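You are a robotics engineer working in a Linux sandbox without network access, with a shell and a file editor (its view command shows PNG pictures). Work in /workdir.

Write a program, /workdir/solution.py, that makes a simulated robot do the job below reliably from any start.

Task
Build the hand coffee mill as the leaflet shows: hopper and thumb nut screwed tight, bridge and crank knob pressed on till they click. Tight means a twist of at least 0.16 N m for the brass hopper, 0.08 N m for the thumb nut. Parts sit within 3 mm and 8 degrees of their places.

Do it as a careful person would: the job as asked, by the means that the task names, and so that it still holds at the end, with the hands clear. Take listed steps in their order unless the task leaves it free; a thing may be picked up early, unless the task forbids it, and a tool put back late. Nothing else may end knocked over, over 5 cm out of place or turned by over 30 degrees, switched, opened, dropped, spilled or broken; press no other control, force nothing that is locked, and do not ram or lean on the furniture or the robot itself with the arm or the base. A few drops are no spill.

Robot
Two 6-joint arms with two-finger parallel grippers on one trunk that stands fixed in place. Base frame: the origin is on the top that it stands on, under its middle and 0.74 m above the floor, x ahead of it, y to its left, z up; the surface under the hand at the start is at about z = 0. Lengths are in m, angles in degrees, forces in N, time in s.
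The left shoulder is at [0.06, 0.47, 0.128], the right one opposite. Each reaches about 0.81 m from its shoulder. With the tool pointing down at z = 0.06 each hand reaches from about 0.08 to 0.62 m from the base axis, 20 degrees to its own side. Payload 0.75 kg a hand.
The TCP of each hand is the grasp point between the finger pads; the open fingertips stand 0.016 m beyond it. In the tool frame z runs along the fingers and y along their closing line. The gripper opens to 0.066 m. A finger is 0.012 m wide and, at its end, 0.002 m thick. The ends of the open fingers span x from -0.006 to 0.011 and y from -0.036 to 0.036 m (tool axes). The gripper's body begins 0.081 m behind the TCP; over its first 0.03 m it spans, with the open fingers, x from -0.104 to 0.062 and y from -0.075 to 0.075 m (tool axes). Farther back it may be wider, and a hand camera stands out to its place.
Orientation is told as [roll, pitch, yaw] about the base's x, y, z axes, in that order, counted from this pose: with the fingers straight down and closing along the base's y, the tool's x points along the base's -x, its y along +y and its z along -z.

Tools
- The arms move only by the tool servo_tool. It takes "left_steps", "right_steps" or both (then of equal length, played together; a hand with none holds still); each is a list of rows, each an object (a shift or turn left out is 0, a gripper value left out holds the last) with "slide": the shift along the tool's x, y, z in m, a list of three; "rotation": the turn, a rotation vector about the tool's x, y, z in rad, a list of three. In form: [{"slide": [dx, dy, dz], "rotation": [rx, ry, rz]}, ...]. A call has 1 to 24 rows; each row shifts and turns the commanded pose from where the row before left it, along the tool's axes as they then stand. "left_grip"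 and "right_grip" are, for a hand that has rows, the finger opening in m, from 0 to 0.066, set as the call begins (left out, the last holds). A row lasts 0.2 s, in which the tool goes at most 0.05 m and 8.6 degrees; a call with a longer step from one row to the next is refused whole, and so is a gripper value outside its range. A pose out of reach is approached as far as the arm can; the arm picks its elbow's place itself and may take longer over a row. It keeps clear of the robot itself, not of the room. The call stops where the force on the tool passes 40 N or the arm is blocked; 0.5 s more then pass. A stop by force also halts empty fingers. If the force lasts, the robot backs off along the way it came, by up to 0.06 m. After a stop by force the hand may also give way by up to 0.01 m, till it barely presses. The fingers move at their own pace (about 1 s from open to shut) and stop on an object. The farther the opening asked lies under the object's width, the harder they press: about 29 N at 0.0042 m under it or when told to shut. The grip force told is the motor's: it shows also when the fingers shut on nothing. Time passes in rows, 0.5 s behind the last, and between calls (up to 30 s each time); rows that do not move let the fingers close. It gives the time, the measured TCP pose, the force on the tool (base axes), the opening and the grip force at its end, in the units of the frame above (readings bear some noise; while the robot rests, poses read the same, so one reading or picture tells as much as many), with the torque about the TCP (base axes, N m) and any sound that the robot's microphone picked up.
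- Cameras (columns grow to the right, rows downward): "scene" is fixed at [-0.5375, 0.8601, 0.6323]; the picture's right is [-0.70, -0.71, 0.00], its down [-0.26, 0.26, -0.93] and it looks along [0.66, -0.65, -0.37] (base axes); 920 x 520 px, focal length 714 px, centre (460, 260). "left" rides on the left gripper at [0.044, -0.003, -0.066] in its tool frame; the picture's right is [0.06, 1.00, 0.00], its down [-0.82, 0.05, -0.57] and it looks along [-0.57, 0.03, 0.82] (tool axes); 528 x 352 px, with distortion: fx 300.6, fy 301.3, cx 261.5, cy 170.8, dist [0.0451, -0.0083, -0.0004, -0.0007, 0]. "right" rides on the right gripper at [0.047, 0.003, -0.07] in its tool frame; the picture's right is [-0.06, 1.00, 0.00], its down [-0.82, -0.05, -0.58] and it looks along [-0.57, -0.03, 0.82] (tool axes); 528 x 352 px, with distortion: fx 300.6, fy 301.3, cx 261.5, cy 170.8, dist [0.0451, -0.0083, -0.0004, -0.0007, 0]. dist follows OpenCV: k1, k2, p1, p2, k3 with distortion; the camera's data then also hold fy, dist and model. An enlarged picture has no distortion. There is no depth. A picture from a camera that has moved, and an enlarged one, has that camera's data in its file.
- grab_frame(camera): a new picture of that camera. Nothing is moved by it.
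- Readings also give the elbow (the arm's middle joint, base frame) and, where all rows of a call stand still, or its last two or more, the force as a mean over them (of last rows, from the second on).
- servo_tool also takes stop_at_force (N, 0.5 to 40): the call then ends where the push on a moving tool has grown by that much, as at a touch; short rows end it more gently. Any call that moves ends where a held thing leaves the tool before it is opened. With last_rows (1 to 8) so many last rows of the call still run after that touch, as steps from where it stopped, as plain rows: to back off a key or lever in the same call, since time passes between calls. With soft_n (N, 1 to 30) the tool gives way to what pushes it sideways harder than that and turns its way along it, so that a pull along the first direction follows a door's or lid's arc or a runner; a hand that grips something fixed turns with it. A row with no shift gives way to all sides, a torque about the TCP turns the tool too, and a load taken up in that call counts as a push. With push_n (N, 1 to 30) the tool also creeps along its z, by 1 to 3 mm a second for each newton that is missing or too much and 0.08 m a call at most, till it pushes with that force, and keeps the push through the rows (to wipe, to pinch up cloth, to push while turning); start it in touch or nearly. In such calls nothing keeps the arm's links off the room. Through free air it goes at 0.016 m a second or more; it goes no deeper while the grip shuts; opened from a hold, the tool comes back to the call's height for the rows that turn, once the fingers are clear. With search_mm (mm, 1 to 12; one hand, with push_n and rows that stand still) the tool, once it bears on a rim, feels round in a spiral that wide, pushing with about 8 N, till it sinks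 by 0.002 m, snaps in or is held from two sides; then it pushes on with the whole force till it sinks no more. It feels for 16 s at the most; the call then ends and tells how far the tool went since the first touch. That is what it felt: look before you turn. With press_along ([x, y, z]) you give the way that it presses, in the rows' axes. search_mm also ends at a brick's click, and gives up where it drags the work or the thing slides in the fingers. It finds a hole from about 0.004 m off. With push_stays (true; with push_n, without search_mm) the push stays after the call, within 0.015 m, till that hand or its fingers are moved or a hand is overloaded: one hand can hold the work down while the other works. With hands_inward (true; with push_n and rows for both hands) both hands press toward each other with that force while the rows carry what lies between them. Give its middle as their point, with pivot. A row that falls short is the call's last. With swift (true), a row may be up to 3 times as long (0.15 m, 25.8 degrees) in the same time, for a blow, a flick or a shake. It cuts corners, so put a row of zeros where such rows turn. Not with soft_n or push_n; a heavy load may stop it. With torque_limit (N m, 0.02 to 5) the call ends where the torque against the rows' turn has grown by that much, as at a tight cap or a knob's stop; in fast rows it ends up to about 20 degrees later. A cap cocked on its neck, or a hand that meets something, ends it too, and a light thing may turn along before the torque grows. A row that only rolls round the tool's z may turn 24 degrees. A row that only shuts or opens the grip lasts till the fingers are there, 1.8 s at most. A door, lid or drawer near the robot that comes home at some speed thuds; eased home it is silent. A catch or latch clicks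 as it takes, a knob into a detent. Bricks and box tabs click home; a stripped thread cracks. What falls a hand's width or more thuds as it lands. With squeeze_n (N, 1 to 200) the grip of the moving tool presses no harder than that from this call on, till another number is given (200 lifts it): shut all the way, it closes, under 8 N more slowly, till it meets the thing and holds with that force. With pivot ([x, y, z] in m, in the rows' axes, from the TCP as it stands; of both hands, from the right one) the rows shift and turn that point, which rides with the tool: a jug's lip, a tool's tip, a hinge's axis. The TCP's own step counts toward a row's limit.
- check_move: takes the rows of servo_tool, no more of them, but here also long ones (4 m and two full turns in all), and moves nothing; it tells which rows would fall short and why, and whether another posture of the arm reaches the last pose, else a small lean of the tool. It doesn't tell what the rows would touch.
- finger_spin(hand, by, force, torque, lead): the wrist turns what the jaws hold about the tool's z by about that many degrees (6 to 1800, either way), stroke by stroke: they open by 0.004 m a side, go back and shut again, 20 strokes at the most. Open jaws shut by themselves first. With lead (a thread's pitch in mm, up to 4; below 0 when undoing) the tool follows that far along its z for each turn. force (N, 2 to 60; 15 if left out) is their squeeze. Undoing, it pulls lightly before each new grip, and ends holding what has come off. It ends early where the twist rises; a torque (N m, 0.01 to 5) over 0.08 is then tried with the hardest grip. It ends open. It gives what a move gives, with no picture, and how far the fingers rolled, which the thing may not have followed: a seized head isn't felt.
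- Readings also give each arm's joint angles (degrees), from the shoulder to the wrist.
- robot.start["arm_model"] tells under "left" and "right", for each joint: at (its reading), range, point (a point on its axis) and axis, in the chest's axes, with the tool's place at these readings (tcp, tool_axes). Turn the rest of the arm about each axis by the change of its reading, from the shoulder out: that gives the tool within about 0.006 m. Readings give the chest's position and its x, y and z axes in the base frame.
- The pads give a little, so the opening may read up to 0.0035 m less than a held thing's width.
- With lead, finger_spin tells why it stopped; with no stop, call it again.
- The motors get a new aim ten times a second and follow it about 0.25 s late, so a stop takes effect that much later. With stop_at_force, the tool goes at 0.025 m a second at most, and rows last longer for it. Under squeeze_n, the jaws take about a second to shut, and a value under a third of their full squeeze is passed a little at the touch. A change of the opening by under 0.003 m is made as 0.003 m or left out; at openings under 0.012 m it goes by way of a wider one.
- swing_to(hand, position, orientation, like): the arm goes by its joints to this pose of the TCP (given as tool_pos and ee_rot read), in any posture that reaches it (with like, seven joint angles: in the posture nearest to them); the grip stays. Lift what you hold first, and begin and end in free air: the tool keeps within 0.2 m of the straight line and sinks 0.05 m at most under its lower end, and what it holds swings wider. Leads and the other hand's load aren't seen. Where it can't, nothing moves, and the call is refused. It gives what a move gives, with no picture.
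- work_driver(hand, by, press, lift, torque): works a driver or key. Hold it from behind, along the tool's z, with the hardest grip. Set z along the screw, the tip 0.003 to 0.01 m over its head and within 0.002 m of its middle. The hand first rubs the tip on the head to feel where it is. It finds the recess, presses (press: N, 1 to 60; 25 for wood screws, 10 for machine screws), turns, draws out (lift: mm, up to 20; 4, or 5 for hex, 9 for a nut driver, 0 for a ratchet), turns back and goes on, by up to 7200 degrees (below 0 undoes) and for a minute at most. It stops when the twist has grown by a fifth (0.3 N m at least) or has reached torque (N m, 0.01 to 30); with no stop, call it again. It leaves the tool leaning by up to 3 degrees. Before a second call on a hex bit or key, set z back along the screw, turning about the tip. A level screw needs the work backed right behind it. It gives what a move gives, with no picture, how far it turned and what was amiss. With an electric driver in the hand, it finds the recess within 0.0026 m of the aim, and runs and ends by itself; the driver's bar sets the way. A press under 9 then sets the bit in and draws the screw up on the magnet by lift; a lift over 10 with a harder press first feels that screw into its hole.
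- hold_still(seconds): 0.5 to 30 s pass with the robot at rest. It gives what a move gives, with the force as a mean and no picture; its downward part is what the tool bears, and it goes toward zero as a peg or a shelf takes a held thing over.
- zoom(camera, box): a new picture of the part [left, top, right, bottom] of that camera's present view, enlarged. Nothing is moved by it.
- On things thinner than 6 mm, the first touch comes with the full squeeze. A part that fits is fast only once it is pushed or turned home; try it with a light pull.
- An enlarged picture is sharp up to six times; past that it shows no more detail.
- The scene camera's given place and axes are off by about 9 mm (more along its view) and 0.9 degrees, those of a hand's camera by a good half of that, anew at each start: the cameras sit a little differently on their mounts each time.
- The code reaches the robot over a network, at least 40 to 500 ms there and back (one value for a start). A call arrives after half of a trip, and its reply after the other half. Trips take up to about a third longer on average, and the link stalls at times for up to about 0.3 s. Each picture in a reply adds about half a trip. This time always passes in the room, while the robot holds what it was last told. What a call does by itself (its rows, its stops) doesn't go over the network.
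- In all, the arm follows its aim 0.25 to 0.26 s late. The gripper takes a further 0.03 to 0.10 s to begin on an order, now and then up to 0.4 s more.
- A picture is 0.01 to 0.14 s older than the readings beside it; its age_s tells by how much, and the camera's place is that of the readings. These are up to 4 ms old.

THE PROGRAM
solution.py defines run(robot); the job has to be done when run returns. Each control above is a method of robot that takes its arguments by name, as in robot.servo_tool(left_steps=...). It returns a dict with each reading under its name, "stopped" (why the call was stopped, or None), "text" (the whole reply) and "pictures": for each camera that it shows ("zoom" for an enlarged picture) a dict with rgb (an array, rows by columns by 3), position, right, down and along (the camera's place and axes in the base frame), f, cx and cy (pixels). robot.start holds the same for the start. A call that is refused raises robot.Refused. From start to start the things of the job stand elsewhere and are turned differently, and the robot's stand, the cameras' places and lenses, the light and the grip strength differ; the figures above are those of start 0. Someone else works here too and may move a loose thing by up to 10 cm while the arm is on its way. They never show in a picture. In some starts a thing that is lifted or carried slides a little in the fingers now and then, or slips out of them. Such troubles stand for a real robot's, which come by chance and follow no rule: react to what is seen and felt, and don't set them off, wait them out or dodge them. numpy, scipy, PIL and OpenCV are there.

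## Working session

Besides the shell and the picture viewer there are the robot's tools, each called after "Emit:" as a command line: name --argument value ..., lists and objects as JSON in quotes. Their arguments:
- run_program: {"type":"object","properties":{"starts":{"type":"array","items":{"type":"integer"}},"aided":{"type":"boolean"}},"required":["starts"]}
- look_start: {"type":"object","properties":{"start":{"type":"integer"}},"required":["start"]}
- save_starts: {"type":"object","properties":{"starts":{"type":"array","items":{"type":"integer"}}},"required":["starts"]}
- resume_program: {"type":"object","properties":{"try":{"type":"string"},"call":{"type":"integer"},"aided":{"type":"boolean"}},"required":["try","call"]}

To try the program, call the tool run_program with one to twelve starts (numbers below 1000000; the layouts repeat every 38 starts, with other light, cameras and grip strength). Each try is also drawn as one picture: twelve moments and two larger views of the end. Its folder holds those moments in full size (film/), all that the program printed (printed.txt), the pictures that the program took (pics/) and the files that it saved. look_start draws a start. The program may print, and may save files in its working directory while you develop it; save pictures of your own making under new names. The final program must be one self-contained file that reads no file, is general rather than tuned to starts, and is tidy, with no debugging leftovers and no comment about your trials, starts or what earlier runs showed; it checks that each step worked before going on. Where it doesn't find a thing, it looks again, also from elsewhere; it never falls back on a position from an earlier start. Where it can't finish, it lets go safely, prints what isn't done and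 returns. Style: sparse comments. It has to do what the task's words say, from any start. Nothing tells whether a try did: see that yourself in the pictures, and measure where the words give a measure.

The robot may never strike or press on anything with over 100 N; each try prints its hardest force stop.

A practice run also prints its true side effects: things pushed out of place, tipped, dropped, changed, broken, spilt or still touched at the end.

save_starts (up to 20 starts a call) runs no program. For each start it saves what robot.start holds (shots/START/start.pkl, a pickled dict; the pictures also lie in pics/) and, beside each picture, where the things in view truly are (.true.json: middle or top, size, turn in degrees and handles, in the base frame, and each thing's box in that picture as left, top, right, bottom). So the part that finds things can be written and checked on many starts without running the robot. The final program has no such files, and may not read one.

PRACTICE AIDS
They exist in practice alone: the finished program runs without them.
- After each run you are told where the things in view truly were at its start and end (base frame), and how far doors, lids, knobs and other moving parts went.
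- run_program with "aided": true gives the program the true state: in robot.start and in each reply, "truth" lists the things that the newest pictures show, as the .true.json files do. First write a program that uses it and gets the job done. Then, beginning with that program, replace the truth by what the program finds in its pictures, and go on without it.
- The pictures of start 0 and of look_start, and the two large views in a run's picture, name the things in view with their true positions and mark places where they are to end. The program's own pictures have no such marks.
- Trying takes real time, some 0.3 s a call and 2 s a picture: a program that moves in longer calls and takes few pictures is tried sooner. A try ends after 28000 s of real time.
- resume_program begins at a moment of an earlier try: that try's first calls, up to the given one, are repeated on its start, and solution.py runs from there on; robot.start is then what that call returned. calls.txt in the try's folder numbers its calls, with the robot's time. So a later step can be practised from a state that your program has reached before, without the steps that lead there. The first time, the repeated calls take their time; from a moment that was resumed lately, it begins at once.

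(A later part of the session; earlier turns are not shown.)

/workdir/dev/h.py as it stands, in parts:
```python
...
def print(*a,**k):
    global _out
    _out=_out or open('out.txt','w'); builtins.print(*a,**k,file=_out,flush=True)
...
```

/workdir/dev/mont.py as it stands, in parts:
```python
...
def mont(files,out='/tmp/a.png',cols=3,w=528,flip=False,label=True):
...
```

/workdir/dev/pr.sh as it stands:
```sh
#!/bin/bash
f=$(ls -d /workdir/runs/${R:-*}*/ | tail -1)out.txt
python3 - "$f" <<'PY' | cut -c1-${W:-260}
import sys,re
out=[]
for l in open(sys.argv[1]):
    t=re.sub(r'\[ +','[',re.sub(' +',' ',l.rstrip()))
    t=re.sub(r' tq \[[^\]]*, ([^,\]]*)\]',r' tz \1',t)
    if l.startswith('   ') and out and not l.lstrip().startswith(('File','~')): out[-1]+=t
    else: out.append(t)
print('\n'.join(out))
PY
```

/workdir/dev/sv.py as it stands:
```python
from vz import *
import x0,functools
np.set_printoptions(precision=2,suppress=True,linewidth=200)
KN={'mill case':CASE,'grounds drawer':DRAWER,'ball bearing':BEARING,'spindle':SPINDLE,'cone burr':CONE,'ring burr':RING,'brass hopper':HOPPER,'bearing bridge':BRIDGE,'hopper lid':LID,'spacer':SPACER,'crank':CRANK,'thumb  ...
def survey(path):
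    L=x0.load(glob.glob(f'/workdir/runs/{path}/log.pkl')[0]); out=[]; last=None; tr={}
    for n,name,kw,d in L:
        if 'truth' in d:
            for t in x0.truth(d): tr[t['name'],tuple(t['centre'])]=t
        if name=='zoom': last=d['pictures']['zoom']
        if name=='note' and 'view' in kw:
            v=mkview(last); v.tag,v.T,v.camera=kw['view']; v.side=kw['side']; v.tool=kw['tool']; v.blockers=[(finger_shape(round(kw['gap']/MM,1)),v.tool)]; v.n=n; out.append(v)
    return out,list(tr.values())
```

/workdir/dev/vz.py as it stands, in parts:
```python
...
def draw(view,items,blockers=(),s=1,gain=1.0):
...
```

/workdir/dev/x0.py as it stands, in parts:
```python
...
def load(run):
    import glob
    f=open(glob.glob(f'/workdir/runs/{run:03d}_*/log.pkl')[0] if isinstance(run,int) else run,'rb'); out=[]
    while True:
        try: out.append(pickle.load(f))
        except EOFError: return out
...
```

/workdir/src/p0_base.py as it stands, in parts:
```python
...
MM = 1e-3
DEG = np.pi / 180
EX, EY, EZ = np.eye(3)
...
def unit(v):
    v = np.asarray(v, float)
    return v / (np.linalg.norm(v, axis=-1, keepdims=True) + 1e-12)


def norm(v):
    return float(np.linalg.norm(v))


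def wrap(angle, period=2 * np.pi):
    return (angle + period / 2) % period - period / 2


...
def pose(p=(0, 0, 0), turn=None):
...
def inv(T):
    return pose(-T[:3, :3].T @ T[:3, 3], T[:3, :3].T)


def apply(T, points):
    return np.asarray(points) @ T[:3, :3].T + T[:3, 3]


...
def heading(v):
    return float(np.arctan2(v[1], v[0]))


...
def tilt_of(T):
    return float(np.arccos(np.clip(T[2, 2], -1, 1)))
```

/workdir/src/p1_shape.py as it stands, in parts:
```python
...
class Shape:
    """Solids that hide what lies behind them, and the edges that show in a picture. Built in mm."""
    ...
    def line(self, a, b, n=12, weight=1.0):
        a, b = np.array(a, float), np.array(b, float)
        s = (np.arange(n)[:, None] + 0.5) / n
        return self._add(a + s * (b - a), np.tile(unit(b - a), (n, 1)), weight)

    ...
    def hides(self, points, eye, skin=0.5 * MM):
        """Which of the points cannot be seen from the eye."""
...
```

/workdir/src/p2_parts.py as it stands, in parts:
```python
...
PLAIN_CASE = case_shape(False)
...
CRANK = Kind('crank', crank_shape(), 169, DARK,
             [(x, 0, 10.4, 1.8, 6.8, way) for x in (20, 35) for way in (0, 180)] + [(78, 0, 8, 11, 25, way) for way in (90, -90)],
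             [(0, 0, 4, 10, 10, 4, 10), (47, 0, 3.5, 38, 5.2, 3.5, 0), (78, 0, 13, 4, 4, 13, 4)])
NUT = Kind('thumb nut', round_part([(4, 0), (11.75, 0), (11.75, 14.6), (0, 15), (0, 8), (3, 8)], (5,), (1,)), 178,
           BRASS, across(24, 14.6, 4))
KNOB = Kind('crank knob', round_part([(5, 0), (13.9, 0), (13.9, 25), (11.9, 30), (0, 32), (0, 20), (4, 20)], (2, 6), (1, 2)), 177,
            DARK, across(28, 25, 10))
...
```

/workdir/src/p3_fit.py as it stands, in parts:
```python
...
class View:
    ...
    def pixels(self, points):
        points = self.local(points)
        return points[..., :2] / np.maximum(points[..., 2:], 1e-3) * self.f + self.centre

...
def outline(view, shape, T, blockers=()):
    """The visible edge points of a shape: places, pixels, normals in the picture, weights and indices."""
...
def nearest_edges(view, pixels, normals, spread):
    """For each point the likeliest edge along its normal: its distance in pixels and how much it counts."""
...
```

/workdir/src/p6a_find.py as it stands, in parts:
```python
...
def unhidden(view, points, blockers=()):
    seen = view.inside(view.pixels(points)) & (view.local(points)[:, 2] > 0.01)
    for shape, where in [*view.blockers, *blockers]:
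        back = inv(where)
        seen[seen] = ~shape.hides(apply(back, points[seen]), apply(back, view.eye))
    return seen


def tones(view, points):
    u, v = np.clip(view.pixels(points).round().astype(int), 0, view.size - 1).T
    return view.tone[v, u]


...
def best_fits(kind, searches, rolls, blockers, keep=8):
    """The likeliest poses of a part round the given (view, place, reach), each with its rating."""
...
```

View /workdir/start0/pics/000_scene.png

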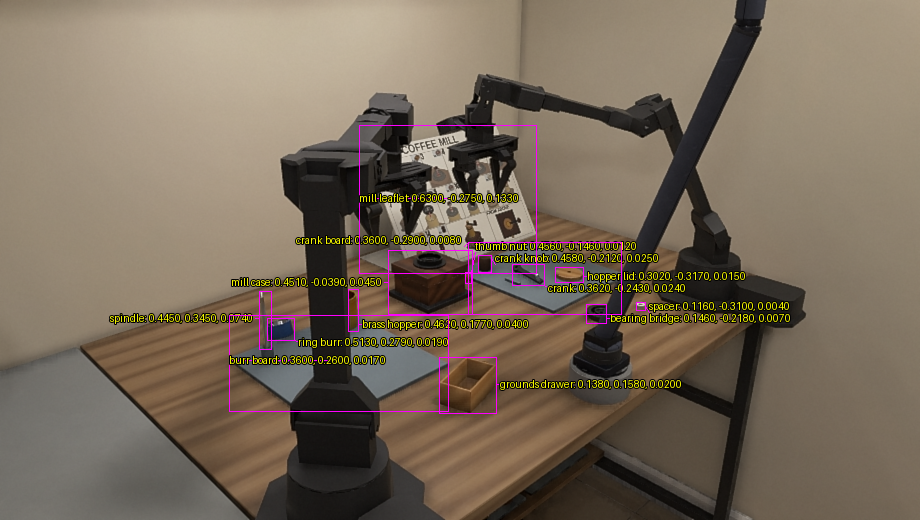

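```bash
cd /workdir && cat tab.py && python3 tab.py "mill case" | head -50; ls runs | tail -20; cat dev/t3.py dev/t4.py
```

```text
import json,collections,sys
rows=collections.defaultdict(list)
for s in range(38):
    d=json.load(open(f'shots/{s}/pics/000_scene.true.json'))
    seen={}
    for c in ['scene','left','right']:
        for t in json.load(open(f'shots/{s}/pics/000_{c}.true.json'))['things']:
            seen[(t['name'],tuple(t['centre']))]=t
    for t in seen.values():
        rows[t['name']].append((s,t))
for n,l in rows.items():
    if len(sys.argv)>1 and n not in sys.argv[1:]: continue
    print(n,len(l))
    print('; '.join(f"{s}:{t['centre'][0]*1000:.0f},{t['centre'][1]*1000:.0f},{t['centre'][2]*1000:.0f} y{t['yaw']:.0f} t{t['tilt']}" for s,t in l))
    print(collections.Counter(tuple(t['size']) for s,t in l), set(k for s,t in l for k in t))
mill case 38
0:451,-39,45 y0 t0; 1:367,-9,45 y19 t0; 2:337,-27,45 y-166 t0; 3:350,-29,45 y-99 t0; 4:320,-18,45 y4 t0; 5:315,17,45 y-172 t0; 6:384,-1,45 y-82 t0; 7:416,-17,45 y96 t0; 8:440,-1,45 y-180 t0; 9:331,-3,45 y-42 t0; 10:374,-44,45 y-3 t0; 11:420,-25,45 y-67 t0; 12:316,-14,45 y120 t0; 13:302,-18,45 y-5 t0; 14:332,-9,45 y43 t0; 15:279,-40,45 y124 t0; 16:413,1,45 y-80 t0; 17:434,-60,45 y-68 t0; 18:362,-11,45 y-168 t0; 19:441,-68,45 y-1 t0; 20:401,-13,45 y-140 t0; 21:424,-13,45 y76 t0; 22:350,-6,45 y-146 t0; 23:425,-18,45 y-96 t0; 24:423,15,45 y-49 t0; 25:336,-12,45 y118 t0; 26:385,-58,45 y77 t0; 27:338,8,45 y158 t0; 28:338,-1,45 y163 t0; 29:334,-15,45 y-62 t0; 30:375,3,45 y96 t0; 31:333,-35,45 y-168 t0; 32:352,-16,45 y164 t0; 33:299,-36,45 y-95 t0; 34:292,-40,45 y58 t0; 35:368,-8,45 y3 t0; 36:389,-41,45 y-164 t0; 37:412,-33,45 y113 t0
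Counter({(0.124, 0.124, 0.09): 38}) {'yaw', 'size', 'tilt', 'name', 'foot_top_z', 'centre', 'box'}
038_start0
038_start20
038_start24
038_start27
038_start33
038_start34
038_start5
038_start9
039_start0
039_start1
039_start17
039_start20
039_start22
039_start24
039_start27
039_start32
039_start33
039_start5
039_start6
039_start9
def run(robot):
    robot=Log(robot); b=Bench(robot); from_truth(b,robot)
    for arm in b.arms: b.learn_fingers(arm)
    b.park(b.right)
    for arm in b.arms:
        for k,(turn,lean,d) in enumerate([(0,10,.26),(55,10,.25),(-50,5,.24),(90,25,.25),(0,35,.27)]):
            b.sight_case(arm,turn*DEG*arm.sign,lean*DEG,d,k==0)
        print(arm.errors[:6]/DEG,arm.errors[6:9]/MM,arm.errors[9:]/DEG)
        b.park(arm)
    checkpoint(b,'cal')
    arm=b.right; case=b.case
    turn=wrap(90*DEG-heading(case.T[:3,0]))
    def usable(held): return 0 if arm.room(arm.solve(pose(SITE,EZ*90*DEG)@inv(held)))>0.1 else np.inf
    over,on,opening,G=b.plan_grips(arm,case,usable); print(on/DEG,G)
    b.go(arm,over,opening); fz(arm,'over')
    arm.settle(shifted(case.T@G,EZ*0.02),0.8*MM); arm.move(case.T@G,0.04); arm.settle(case.T@G,0.6*MM); fz(arm,'on')
    held=inv(arm.tool())@case.T
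    arm.grip(0); fz(arm,'shut'); arm.read(robot.hold_still(seconds=0.5)); fz(arm,'shut'); tell(b,'mill case')
    X=arm.tool()
    for z in (3,6,10,15,20,25):
        arm.move(shifted(X,EZ*z*MM),0.03,learn=False); fz(arm,f'lift {z}'); tell(b,'mill case')
    arm.move(pose(SITE+EZ*0.025,EZ*90*DEG)@inv(held),0.06,learn=False); fz(arm,'site'); tell(b,'mill case')
    arm.move(pose(SITE,EZ*90*DEG)@inv(held),0.03,learn=False); fz(arm,'down'); tell(b,'mill case')
    arm.grip(OPEN); arm.move(shifted(arm.tool(),EZ*0.04),0.05); tell(b,'mill case')
    case.T=pose(SITE,EZ*90*DEG); b.calibration.new_stand(case.T)
    for arm in b.arms[::-1]:
        for k,(turn,lean,d) in enumerate([(0,5,.2),(60,0,.2),(-60,0,.2),(0,0,.26)]):
            b.sight_case(arm,turn*DEG*arm.sign,lean*DEG,d,k==0)
        print(arm.errors[:6]/DEG,arm.errors[6:9]/MM,arm.errors[9:]/DEG,b.calibration.stands)
        b.park(arm)
    checkpoint(b,'site')
def run(robot):
    robot=Log(robot); b=Bench(robot); from_truth(b,robot)
    for arm in b.arms: b.learn_fingers(arm)
    b.park(b.right)
    for arm in b.arms:
        for k,(turn,lean,d) in enumerate([(0,10,.26),(55,10,.25),(-50,5,.24),(90,25,.25),(0,35,.27)]):
            b.sight_case(arm,turn*DEG*arm.sign,lean*DEG,d,k==0)
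        print(arm.errors[:6]/DEG,arm.errors[6:9]/MM,arm.errors[9:]/DEG)
        b.park(arm)
    arm=b.right; case=b.case; goal=pose(SITE,EZ*90*DEG)
    def usable(held): return 0 if arm.room(arm.solve(goal@inv(held)))>0.1 else np.inf
    over,on,opening,G=b.plan_grips(arm,case,usable)
    b.go(arm,over,opening)
    arm.settle(shifted(case.T@G,EZ*0.02),0.8*MM); arm.move(case.T@G,0.04); arm.settle(case.T@G,0.6*MM); fz(arm,'on')
    held=inv(arm.tool())@case.T
    arm.grip(0); fz(arm,'shut')
    for k in range(3):
        g=gap_to(arm.tool()@held,goal); print('left to go',g/np.r_[[MM]*3,[DEG]*3])
        arm.move(goal@inv(held),0.06,force=EZ*5+3*unit(g[:3]*(1,1,0))); fz(arm,'drag'); tell(b,'mill case')
    arm.play([arm.q],learn=False); fz(arm,'relax')
    case.T=arm.tool()@held; case.T=pose(case.T[:3,3]*(1,1,0),EZ*heading(case.T[:3,0]))
    arm.grip(OPEN); arm.move(shifted(arm.tool(),EZ*0.04),0.05); tell(b,'mill case')
    b.calibration.new_stand(case.T)
    for arm in b.arms[::-1]:
        for k,(turn,lean,d) in enumerate([(0,5,.2),(60,0,.2),(-60,0,.2),(0,0,.26)]):
            b.sight_case(arm,turn*DEG*arm.sign,lean*DEG,d,k==0)
        print(arm.errors[:6]/DEG,arm.errors[6:9]/MM,arm.errors[9:]/DEG,b.calibration.stands)
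        b.park(arm)
    checkpoint(b,'site')
    arm=b.left; th=[t for t in b.loose if t.kind is DRAWER][0]
    seat=lambda out,up=0:b.case.T@pose((0,-0.007-out,0.014+up))
    b.take(arm,th,lambda held:b.plan_put(arm,held,seat(0.1),EZ*0.02,[0])[0]+(0 if held[0,1]<0 else 20))
    tell(b,'grounds drawer')
    b.go(arm,arm.solve(seat(0.11,0.012)@inv(arm.held.T)))
    b.see_case(arm); b.see_held(arm)
    print(arm.settle(seat(0.095,0.001)@inv(arm.held.T),0.4*MM)); b.see_case(arm); b.see_held(arm)
    print(arm.settle(seat(0.095,0.001)@inv(arm.held.T),0.4*MM)); fz(arm,'front');tell(b,'grounds drawer','mill case')
    checkpoint(b,'drawer')
    for out in (0.085,0.07,0.045):
        arm.move(seat(out,0.001)@inv(arm.held.T),0.03,learn=False); print(out,gap_to(seat(0),arm.tool()@arm.held.T)/np.r_[[MM]*3,[DEG]*3]); fz(arm); tell(b,'grounds drawer','mill case')
    arm.look(b.case.middle,0.2)
    arm.grip(OPEN); arm.held=None; arm.move(shifted(arm.tool(),EZ*0.05)); tell(b,'grounds drawer','mill case')
    P=lambda out,z:seat(out)@pose((0,-0.064-0.013,z+0.016),hand_turn(90*DEG))
    arm.move(P(0.06,0.06),grip=0.0); arm.move(P(0.06,0.012))
    for out in (0.03,0.01,0,-0.005,-0.01,-0.02):
        arm.move(P(out,0.012),0.03,learn=False); print(out); fz(arm); tell(b,'grounds drawer','mill case'); arm.look(b.case.middle,0.2)
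    arm.move(P(0.03,0.012)); arm.move(P(0.03,0.1),grip=OPEN)
    b.built.append(Thing(DRAWER,pose((0,-0.007,0.014))))
    checkpoint(b,'drawer_done')
```

```bash
cd /workdir && ls runs/033_*/ | head -20; for r in 032 033; do f=$(ls runs/${r}_*/*.py 2>/dev/null | head -1); echo == $f; [ -n "$f" ] && awk '/^def run/{p=1} p' $f | tail -45; done; cat dev/t5.py; R=032 W=200 dev/pr.sh | tail -32
```

```text
calls.txt
ck_nut_tight.pkl
film
film.png
log.pkl
pics
printed.txt
solution.py
== runs/032_start14/solution.py
def run(robot):
    robot=Log(robot); b=restore(robot,28,'nut_on'); arm=b.right; L=b.left
    off=lambda:apply(inv(b.case.T),arm.tool()[:3,3])/MM
    def centre(z):
        X=arm.tool(); X=pose(apply(b.case.T,(0,0,z+TIP)),hand_turn(heading(-X[:3,0]))); arm.settle(X,0.8*MM,2); print('centred',off())
    names=('thumb nut','crank','mill case')
    arm.play([arm.q],learn=False); arm.grip(0.034); arm.held=None; arm.move(shifted(arm.tool(),EZ*0.025),0.05); b.built.append(Thing(NUT,pose((0,0,0.184))))
    b.park(arm)
    crank=[t for t in b.built if t.kind is CRANK][0]; crank.T=pose((0,0,0.169),EZ*30*DEG)@pose(turn=EY*6*DEG)
    mid=apply(b.case.T,(0.02,0,0.175))
    for turn,lean,d in ((0,30,0.2),(30,10,0.17)):
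        b.go(L,b.vantage(L,mid,d,turn*DEG,lean*DEG)); v=L.look(mid,0.19); robot.note(view=('crank',b.case.T@crank.T,v.camera))
    def fork(a,r,z=0.181,lean=80*DEG,roll=np.pi):
        return b.case.T@pose(level(a)*0.078+(r-0.078,0,z),hand_turn(np.pi,lean))@pose((-0.003*np.cos(roll),0,0),EZ*roll)
    for a in (0,30):
      for rl in (0,np.pi):
        q=L.solve(fork(a*DEG,0.085,roll=rl)); print(a,rl,None if q is None else q/DEG,L.room(q))
    b.go(L,L.solve(fork(30*DEG,0.125)),0.03); L.settle(fork(30*DEG,0.125),MM,2); v=L.look(); robot.note(view=('crank',b.case.T@crank.T,v.camera))
    L.move(fork(30*DEG,0.085),0.04); fz(L); tell(b,*names); L.grip(0.014); L.look()
    for a in (15,0): L.move(fork(a*DEG,0.085),0.04); fz(L); tell(b,*names)
    crank.T=pose((0,0,0.169)); checkpoint(b,'fork')
    X=pose(apply(b.case.T,(0,0,0.208+TIP)),hand_turn(75*DEG)); b.go(arm,arm.solve(X),0.034); centre(0.205)
    z=0.188; rest=L.tool()
    for k in range(10):
        roll(arm,-160*DEG); centre(z); arm.grip(0)
        stop=roll(arm,160*DEG,2,torque_limit=0.15); L.read(arm.reply); print(stop,off(),arm.q[5]/DEG,gap_to(rest,L.tool())[:3]/MM); fz(arm); tell(b,*names)
        if stop: break
        z=max(z-0.0009,0.181)
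        arm.play([arm.q],learn=False); arm.grip(0.034)
    checkpoint(b,'nut_down')
    for k in range(5):
        stop=roll(arm,arm.q[5]+(2+k)*DEG,2); L.read(arm.reply); print(stop,off(),arm.q[5]/DEG,gap_to(rest,L.tool())[:3]/MM); fz(arm); tell(b,*names)
    checkpoint(b,'nut_tight')
== runs/033_start14/solution.py
def run(robot):
    robot=Log(robot); b=restore(robot,32,'nut_tight'); arm=b.right; L=b.left
    off=lambda:apply(inv(b.case.T),arm.tool()[:3,3])/MM
    names=('thumb nut','crank','spindle'); rest=L.tool()
    def look(): 
        v=L.look(apply(b.case.T,(0,0,0.178)),0.05); robot.note(view=('crank',b.case.T@pose((0,0,0.169)),v.camera))
    look()
    for k in range(10):
        stop=roll(arm,arm.q[5]+25*DEG,2); L.read(arm.reply); print(stop,off(),arm.q[5]/DEG,gap_to(rest,L.tool())[:3]/MM); fz(arm); tell(b,*names)
        if k%3==0: look()
    checkpoint(b,'nut_tight')
def run(robot):
    robot=Log(robot); b=restore(robot,13,'site'); drawer(b)
    put(b,b.left,BEARING,'ball bearing',0.080,0)
    put(b,b.left,SPINDLE,'spindle',0.084,steps=(0.079,0.07))
    put(b,b.left,CONE,'cone burr',0.189,0.007,steps=(0.18,0.168,0.14))
    put(b,b.left,RING,'ring burr',0.189,steps=(0.15,0.11,0.093,0.087))Traceback (most recent call last):
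  File "<stdin>", line 3, in <module>
FileNotFoundError: [Errno 2] No such file or directory: '/workdir/runs/032_start14/out.txt'
```

```bash
cd /workdir && R=033 W=170 dev/pr.sh | tail -40; echo; R=025 W=170 dev/pr.sh | tail -22; grep -h -i "stopped\|short" runs/0[23]*/out.txt | sed 's/.*gap [0-9.]* //' | cut -c1-200 | sed 's/[0-9.]\+/N/g' | sort | uniq -c | sort -rn | head
```

```text
Traceback (most recent call last):
  File "<stdin>", line 3, in <module>
FileNotFoundError: [Errno 2] No such file or directory: '/workdir/runs/033_start14/out.txt'
Traceback (most recent call last):
  File "<stdin>", line 3, in <module>
FileNotFoundError: [Errno 2] No such file or directory: '/workdir/runs/025_start14/out.txt'
```

```bash
cd /workdir && sq(){ tr -s ' ' | sed 's/\[ /[/g' | cut -c1-${1:-210}; }; cat runs/032_*/printed.txt | tail -34 | sq; echo; cat runs/033_*/printed.txt | head -24 | sq 190; python3 - <<'E'
import sys,glob,re,collections
sys.path.insert(0,'dev')
import x0
c=collections.Counter()
for p in glob.glob('runs/0[0-3]*/log.pkl'):
    try: L=x0.load(p)
    except Exception as e: continue
    for n,name,kw,d in L:
        if d.get('stopped'): c['STOP '+re.sub(r'[-0-9.]+','N',str(d['stopped']))[:230]]+=1
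        if name=='servo_tool':
            for l in d['text'].split('\n'):
                if not l.startswith(('left_','right_','chest','time','left joints','right joints')): c[re.sub(r'[-0-9.]+','N',l)[:200]]+=1
for k,v in c.most_common(30): print(v,k)
E
```

```text
 TRUE mill case [201 2 45] yaw 91 tilt 0 z 0..90 | crank [203 41 181] yaw 88 tilt 3 z 166..196 | thumb nut [201 2 189] yaw -161 tilt 0 z 181..196
centred [0.25 2.14 200.29]
None [-0.76 1.78 200.1 ] 159.39944462872978 [1.3 -0.46 2.11]
 F [-1.2 -4.5 -0.6] tq [0.19, -0.09, 0.14] gap 0.0225
 TRUE mill case [201 2 45] yaw 91 tilt 0 z 0..90 | crank [202 41 181] yaw 87 tilt 3 z 166..196 | thumb nut [200 2 188] yaw -118 tilt 1 z 180..195
centred [-0.75 -1.1 198.48]
None [-0.57 1.47 198.51] 159.24948682030913 [1.31 -0.36 2.01]
 F [1. 3.5 0. ] tq [0.07, -0.12, 0.12] gap 0.0228
 TRUE mill case [201 2 45] yaw 91 tilt 0 z 0..90 | crank [202 41 181] yaw 87 tilt 3 z 166..196 | thumb nut [200 2 187] yaw -74 tilt 0 z 179..194
centred [-0. 0.36 198.3 ]
None [-0.27 1.37 197.71] 159.4071552601738 [2.31 -0.75 2.51]
 F [0.9 5.9 2.1] tq [-0.05, -0.04, 0.12] gap 0.023
 TRUE mill case [201 2 45] yaw 91 tilt 0 z 0..90 | crank [203 41 181] yaw 86 tilt 2 z 166..196 | thumb nut [200 2 186] yaw -30 tilt 0 z 178..194
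centred [0.78 -0.07 197.46]
stopped in row 6 (right hand): the torque grew by the amount asked; the commanded pose is now the measured one [0.58 -0.06 197.36] -120.54249656354541 [4.02 -0.24 2.31]
 F [-0.2 0.2 0. ] tq [-0.02, 0.17, -0.07] gap 0.0224 stopped in row 6 (right hand): the torque grew by the amount asked; the commanded pose is now the measured one
 TRUE mill case [201 2 45] yaw 91 tilt 0 z 0..90 | crank [203 41 182] yaw 86 tilt 1 z 169..196 | thumb nut [200 2 186] yaw -54 tilt 1 z 178..194
CHECKPOINT nut_down 836
None [0.16 -0.24 197.43] -118.8385981084152 [4.02 -0.24 2.31]
 F [5.8 18.4 2.2] tq [-0.04, 0.06, 0.13] gap 0.0224
 TRUE mill case [201 2 45] yaw 91 tilt 0 z 0..90 | crank [203 41 182] yaw 86 tilt 1 z 169..196 | thumb nut [200 2 186] yaw -56 tilt 1 z 178..194
None [-0.25 -0.32 197.61] -116.35363758518267 [4.02 -0.24 2.31]
 F [6. 19.6 2. ] tq [-0.19, 0.09, 0.13] gap 0.0224
 TRUE mill case [201 2 45] yaw 91 tilt 0 z 0..90 | crank [203 40 182] yaw 86 tilt 1 z 169..196 | thumb nut [200 2 186] yaw -58 tilt 1 z 179..194
None [-0.35 -0.21 197.7 ] -113.03905922647223 [4.02 -0.24 2.31]
 F [6.3 20.3 1.4] tq [-0.26, -0.07, 0.1] gap 0.0224
 TRUE mill case [201 2 45] yaw 91 tilt 0 z 0..90 | crank [203 40 183] yaw 86 tilt 1 z 169..196 | thumb nut [200 2 186] yaw -62 tilt 1 z 179..194
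None [-0.75 -0.09 197.77] -108.63438627331132 [4.12 -0.24 2.31]
 F [4.9 17. 1.4] tq [-0.06, -0.1, 0.09] gap 0.0224
 TRUE mill case [201 2 45] yaw 91 tilt 0 z 0..90 | crank [202 40 183] yaw 86 tilt 1 z 169..196 | thumb nut [200 2 186] yaw -66 tilt 1 z 179..194
None [-1.15 -0.27 197.87] -103.3906230451722 [4.22 -0.14 2.31]
 F [5.9 20.9 1.7] tq [-0.3, -0.05, 0.12] gap 0.0224
 TRUE mill case [201 2 45] yaw 91 tilt 0 z 0..90 | crank [202 40 183] yaw 86 tilt 1 z 170..196 | thumb nut [200 1 186] yaw -72 tilt 1 z 179..194
CHECKPOINT nut_tight 846

None [-1.76 -0.44 198.05] -78.69264098145077 [-0.2 0.1 -0.1]
 F [6.1 20.4 1.5] tq [-0.15, 0.06, 0.13] gap 0.0224
 TRUE crank [202 41 181] yaw 88 tilt 3 z 166..197 | thumb nut [200 2 187] yaw -96 tilt 1 z 179..194
None [-1.64 0.55 198.15] -54.250414311244356 [3.34 0.76 1.71]
 F [4.8 18.4 1.4] tq [-0.08, -0.03, 0.28] gap 0.0223
 TRUE crank [205 41 182] yaw 82 tilt 1 z 168..196 | thumb nut [200 3 187] yaw -118 tilt 1 z 179..194
None [-5.26 -0.4 198.08] -29.918467028581066 [3.51 0.85 1.81]
 F [3.7 10.8 0.4] tq [0.07, -0.22, 0.3] gap 0.021
 TRUE crank [206 42 182] yaw 82 tilt 1 z 168..196 | thumb nut [200 4 186] yaw -120 tilt 1 z 179..194
None [-9.18 2.15 200.34] -5.661015912798496 [1.6 0.13 1.31]
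 F [0.5 3. -0.7] tq [0.04, -0.24, 0.23] gap 0.0147
 TRUE crank [205 44 182] yaw 84 tilt 2 z 167..196 | thumb nut [201 6 187] yaw -125 tilt 1 z 179..195
stopped in row 4 (right hand): the held thing left the tool; the commanded pose is now the measured one [-13.55 2.93 203.68] 13.952242827578385 [1.1 0.03 1.21]
 F [0.3 -1.4 -0.1] tq [0.12, 0.07, 0.07] gap 0.0 stopped in row 4 (right hand): the held thing left the tool; the commanded pose is now the measured one
 TRUE crank [205 42 182] yaw 85 tilt 1 z 167..196 | thumb nut [202 4 186] yaw -121 tilt 1 z 178..194
None [-15.03 3.99 210.31] 38.87818462156678 [1.1 0.13 1.21]
 F [1.1 4.9 -0.8] tq [-0.06, -0.06, 0.07] gap 0.0
 TRUE crank [205 42 182] yaw 85 tilt 1 z 167..196 | thumb nut [202 4 186] yaw -117 tilt 1 z 178..194
None [-16.62 4.56 215.83] 63.859538049899164 [1.1 0.12 1.21]
 F [0.7 0.5 -2.8] tq [0.08, 0.07, 0.08] gap 0.0
 TRUE crank [205 42 182] yaw 85 tilt 1 z 167..196 | thumb nut [202 4 186] yaw -116 tilt 1 z 178..194
None [-16.61 4.97 221.94] 88.65002499947907 [1.11 0.12 1.11]
 F [4. 12.9 4.1] tq [0.1, 0.01, 0.08] gap 0.0
 TRUE crank [205 42 182] yaw 85 tilt 2 z 167..196 | thumb nut [202 4 186] yaw -116 tilt 1 z 178..194
85 hardest press of base, trunk or arm so far: N N
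67 stops so far: N, the hardest at N N
28 the right upper arm leant on something, up to N N
23 STOP stopped in row N (right hand): the arm was blocked (upper arm on something outside); the commanded pose is now the measured one
23 stopped in row N (right hand): the arm was blocked (upper arm on something outside); the commanded pose is now the measured one
20 stops so far: N
4 the left tool went since the first touch: [N, N, N]
3 STOP the arm has no room for the strokes
3 heard: snap
2 left hand out of reach, approached as far as the arm can: row N (row N: the arm would meet the robot's body; short by N m and N degrees)
1 heard: thud
1 STOP stopped in row N (right hand): the held thing left the tool; the commanded pose is now the measured one
1 stopped in row N (right hand): the held thing left the tool; the commanded pose is now the measured one
1 STOP stopped in row N (left hand): the torque grew by the amount asked; the commanded pose is now the measured one
1 stopped in row N (left hand): the torque grew by the amount asked; the commanded pose is now the measured one
1 STOP stopped in row N (right hand): the torque grew by the amount asked; the commanded pose is now the measured one
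1 stopped in row N (right hand): the torque grew by the amount asked; the commanded pose is now the measured one
1 STOP stopped in row N (right hand): the force on the tool passed its limit at N N (the readings are from after the stop); the commanded pose is now the measured one
1 stopped in row N (right hand): the force on the tool passed its limit at N N (the readings are from after the stop); the commanded pose is now the measured one
```

```bash
cd /workdir/dev && cat > a43.py <<'E'
from sv import *
ims=[]
def face_marks(view,T):
    eye=unit(apply(inv(T),view.eye)-(0,-0.052,0.03))
    if -eye[1]<0.4 or abs(eye[0])>0.75: return None
    zs=np.arange(20,42,3)
    def tone(xs):
        p=apply(T,np.array([(x,-52,z) for x in xs for z in zs])*MM); p=p[unhidden(view,p)&~PLAIN_CASE.hides(apply(inv(T),p),apply(inv(T),view.eye))]
        return np.median(np.log(tones(view,p)-20).mean(1)) if len(p)>8 else np.nan
    jamb=Shape().line((-28.4,-52,16),(-28.4,-52,50),16).line((28.4,-52,16),(28.4,-52,50),16)
    _,px,n,w,_=outline(view,jamb,T,[(PLAIN_CASE,T)])
    miss,clear=nearest_edges(view,px,n,1.5)
    return tone((-45,-40,-35,35,40,45))-tone(range(-22,23,4)), np.mean(clear*np.exp(-0.5*(miss/1.3)**2))
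for p in sorted(glob.glob('/workdir/runs/039_*')):
    vs,tr=survey(os.path.basename(p)); t=[t for t in tr if t['name']=='mill case'][-1]; out=f"{p[-7:]} yaw {t['yaw']:.0f}"
    S=[v for v in vs if v.tag in('sight','first')]
    for k in range(4):
        yaw=t['yaw']*DEG+k*np.pi/2; r=[]
        for v in S:
            off=heading(v.T[:3,0])-yaw; T=v.T@pose(turn=EZ*(wrap(off,np.pi/2)-off)); m=face_marks(v,T)
            if m: r.append(m)
            if m and k==0 and len(r)==1: ims.append(draw(v,[],gain=2))
        out+=f" | {len(r)} "+(f"{np.nanmedian(np.array(r)[:,0]):.2f} {np.median(np.array(r)[:,1]):.2f}" if r else '')
    print(out)
mont(ims,cols=4,w=330)
E
python3 a43.py
```

```text
_start0 yaw 0 | 1 0.79 0.86 | 0  | 1 0.02 0.45 | 4 0.01 0.17
_start1 yaw 19 | 1 1.07 0.66 | 0  | 2 0.05 0.46 | 2 0.07 0.21
start17 yaw -68 | 4 0.38 0.91 | 0  | 0  | 4 -0.00 0.23
start20 yaw -140 | 2 0.89 0.70 | 3 0.04 0.27 | 0  | 0 
start22 yaw -146 | 2 0.76 0.69 | 3 0.08 0.25 | 1 0.07 0.64 | 0 
start24 yaw -49 | 4 0.44 0.85 | 0  | 0  | 2 -0.00 0.18
start27 yaw 158 | 1 0.69 0.61 | 1 0.17 0.27 | 2 -0.01 0.42 | 0 
start32 yaw 164 | 0  | 3 0.08 0.17 | 2 -0.00 0.60 | 0 
start33 yaw -95 | 2 0.48 0.85 | 2 0.06 0.29 | 0  | 2 -0.06 0.17
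_start5 yaw -172 | 2 0.56 0.83 | 3 0.10 0.18 | 1 0.02 0.60 | 0 
_start6 yaw -82 | 3 0.82 0.87 | 1 0.11 0.19 | 0  | 1 0.09 0.33
_start9 yaw -42 | 2 0.23 0.84 | 1 0.06 0.13 | 1 0.05 0.59 | 2 0.05 0.16
```

View /tmp/a.png

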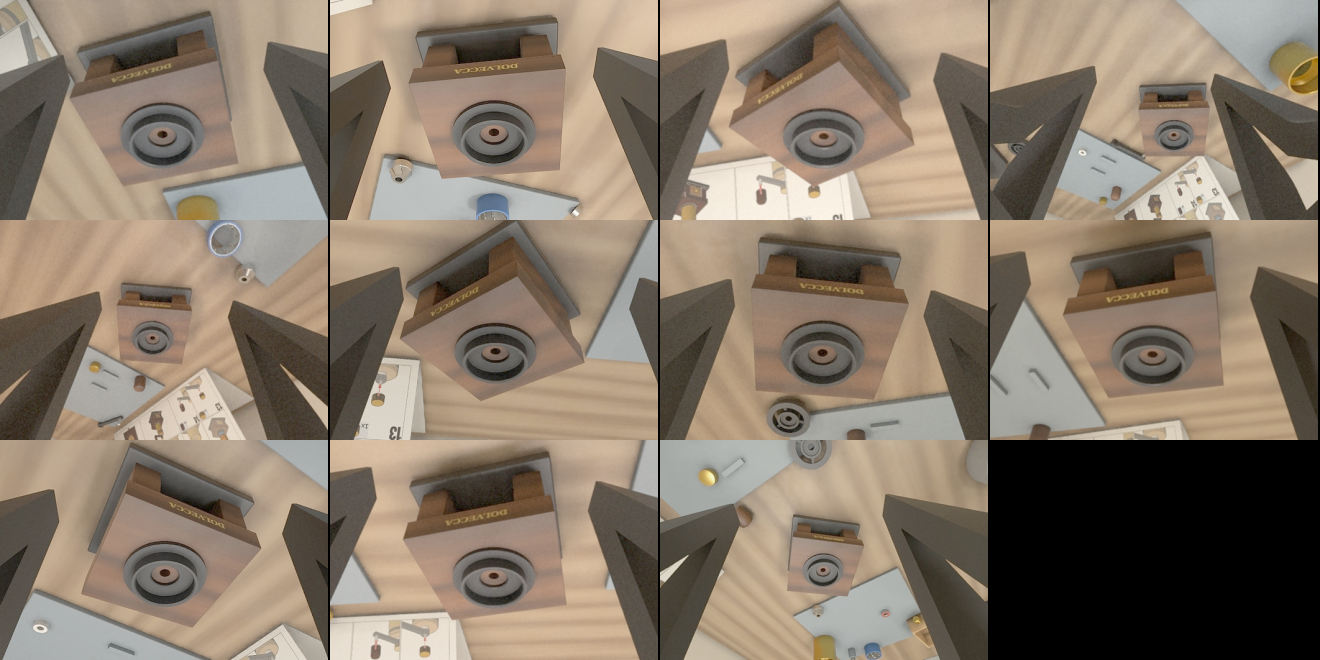

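```bash
cd /workdir/dev && cat > a44.py <<'E'
from sv import *
import time
ims=[]
def hollow(view,kind,T):
    eye=unit(apply(inv(T),view.eye)-kind.middle); z=0 if eye[2]<0 else kind.height
    if abs(eye[2])<0.35: return None
    a=np.arange(16)*np.pi/8; ring=np.c_[np.cos(a),np.sin(a),np.zeros(16)]
    inner,outer=(np.median(np.log(tones(view,apply(T,ring*r+z*EZ))-20).mean(1)) for r in (0.002,0.008))
    return ('B' if z==0 else 'T')+f'{outer-inner:.2f}'
for p in sorted(glob.glob('/workdir/runs/039_*'))[int(sys.argv[1])::2]:
    vs,tr=survey(os.path.basename(p))
    for name in sorted({v.tag[6:] for v in vs if v.tag.startswith('close')}):
        k=KN[name]; out=f'{p[-7:]} {k.name[:9]}'; t0=time.time()
        for v in [v for v in vs if v.tag=='close '+name]:
            t=min([t for t in tr if t['name']==name],key=lambda t:norm(v.pixels(t['centre'])-v.size/2)); c=np.array(t['centre'])
            if 't' not in out[17:19]: out=f"{out:17s} t{t['tilt']}"
            f=best_fits(k,[(v,c*(1,1,0),0.015)],[0,25,-25,50,90,-90],())
            if not f: out+=' | none'; continue
            s,T=f[0]; out+=f' |{s*100:.0f} t{tilt_of(T)/DEG:.0f} h{heading(T[:3,2])/DEG:.0f} d{norm(apply(T,k.middle)-c)*1000:.0f}'
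            if k in (NUT,KNOB): out+=f' {hollow(v,k,T)}'
            if k is NUT or k is CRANK and t['tilt']>80: ims.append(draw(v,[(k.shape,T)],gain=1.8,s=0.5))
        print(out,round(time.time()-t0),flush=True)
mont(ims,f'/tmp/a{sys.argv[1]}.png',cols=7,w=220)
E
python3 a44.py 0 > /tmp/o0 & python3 a44.py 1 > /tmp/o1; wait; cat /tmp/o0 /tmp/o1; python3 -c "
import cv2,numpy as np
cv2.imwrite('/tmp/a.png',np.vstack([cv2.imread('/tmp/a0.png'),cv2.imread('/tmp/a1.png')]))"
```

```text
_start0 crank     t29 |80 t28 h78 d6 |79 t30 h83 d6 |79 t29 h79 d6 |73 t27 h81 d5 |73 t28 h81 d5 |64 t33 h85 d6 |79 t39 h83 d7 3
_start0 thumb nut t90 |77 t89 h92 d4 None |76 t91 h-89 d5 T-0.10 |66 t89 h92 d4 B0.77 |74 t89 h92 d4 None |76 t90 h91 d2 T0.16 |33 t54 h-90 d6 None |81 t90 h92 d4 T-0.02 1
start17 bearing   t32 |70 t32 h-180 d3 |77 t32 h180 d4 |81 t32 h180 d4 |91 t32 h-180 d3 |90 t32 h-175 d3 |93 t32 h-180 d4 |81 t32 h180 d5 1
start22 bearing   t46 |75 t46 h-88 d3 |81 t46 h-88 d3 |35 t47 h-89 d6 |22 t52 h-90 d13 |89 t46 h-89 d2 |80 t46 h-89 d1 |79 t46 h-88 d3 1
start22 cone burr t33 |65 t33 h-88 d3 |67 t33 h-88 d4 |62 t33 h-88 d3 |64 t33 h-88 d3 |82 t33 h-89 d2 |96 t33 h-89 d2 |79 t33 h-88 d3 1
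start27 spacer    t90 |76 t90 h-138 d2 |27 t93 h-146 d2 |60 t90 h42 d3 |83 t90 h-138 d1 |79 t90 h-137 d2 |81 t90 h-138 d1 |77 t90 h42 d2 1
start33 bearing   t90 |67 t90 h89 d6 |70 t90 h-91 d4 |72 t90 h89 d5 |80 t90 h89 d6 |47 t90 h89 d6 |72 t90 h-91 d6 |55 t90 h-91 d5 1
start33 spacer    t37 |79 t38 h176 d7 |85 t38 h176 d5 |85 t38 h176 d6 |84 t38 h176 d6 |80 t38 h176 d6 |82 t38 h175 d7 |83 t38 h175 d6 1
_start6 cone burr t30 |64 t30 h-1 d4 |72 t30 h-0 d5 |60 t30 h-1 d4 |53 t30 h-1 d4 |55 t30 h-1 d3 |72 t30 h-1 d3 |89 t30 h-1 d4 1
_start6 thumb nut t90 |77 t89 h-1 d6 B1.03 |69 t91 h179 d4 T-0.11 |75 t89 h-1 d5 B0.40 |63 t92 h-0 d3 B0.74 |65 t90 h180 d4 T0.24 |69 t91 h-1 d4 B0.90 1
_start1 bearing   t51 |72 t52 h172 d5 |79 t52 h172 d5 |80 t52 h172 d5 |82 t51 h172 d5 |83 t51 h172 d5 |77 t51 h172 d5 |10 t89 h157 d12 |77 t40 h172 d4 |47 t38 h171 d4 |49 t43 h177 d4 |89 t40 h172 d5 |82 t40 h172 d4 |80 t40 h172 d4 |72 t40 h172 d4 2
start20 crank     t90 |61 t88 h90 d10 |73 t92 h91 d4 |69 t90 h89 d8 |64 t91 h89 d8 |61 t88 h91 d6 |76 t90 h90 d3 |81 t91 h88 d5 3
start24 thumb nut t41 |54 t48 h-4 d2 None |49 t89 h-92 d6 T0.04 |44 t48 h-4 d12 None |67 t47 h-5 d6 None |43 t52 h-149 d4 T-0.10 |38 t52 h-152 d12 T-0.06 1
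start32 crank kno t90 |78 t90 h88 d5 None |85 t90 h87 d6 None |91 t90 h87 d6 B0.84 |82 t90 h87 d5 None |79 t90 h88 d5 None |74 t90 h88 d5 T0.16 |82 t89 h87 d5 None 1
_start5 bearing   t43 |88 t43 h-90 d3 |84 t43 h-90 d3 |48 t51 h-90 d2 |85 t43 h-90 d2 |92 t43 h-91 d2 |84 t43 h-91 d3 |79 t43 h-91 d3 1
_start5 crank kno t90 |71 t90 h-96 d5 None |71 t90 h-96 d5 None |75 t90 h-96 d5 T0.04 |43 t90 h84 d3 None |77 t90 h-96 d4 B0.57 |78 t90 h-96 d5 None 1
_start9 crank kno t90 |73 t90 h97 d8 None |90 t90 h97 d8 B0.93 |90 t90 h97 d8 B0.92 |83 t90 h97 d8 None |85 t90 h97 d8 T0.10 |84 t90 h97 d8 T0.15 |80 t90 h97 d8 None 1
```

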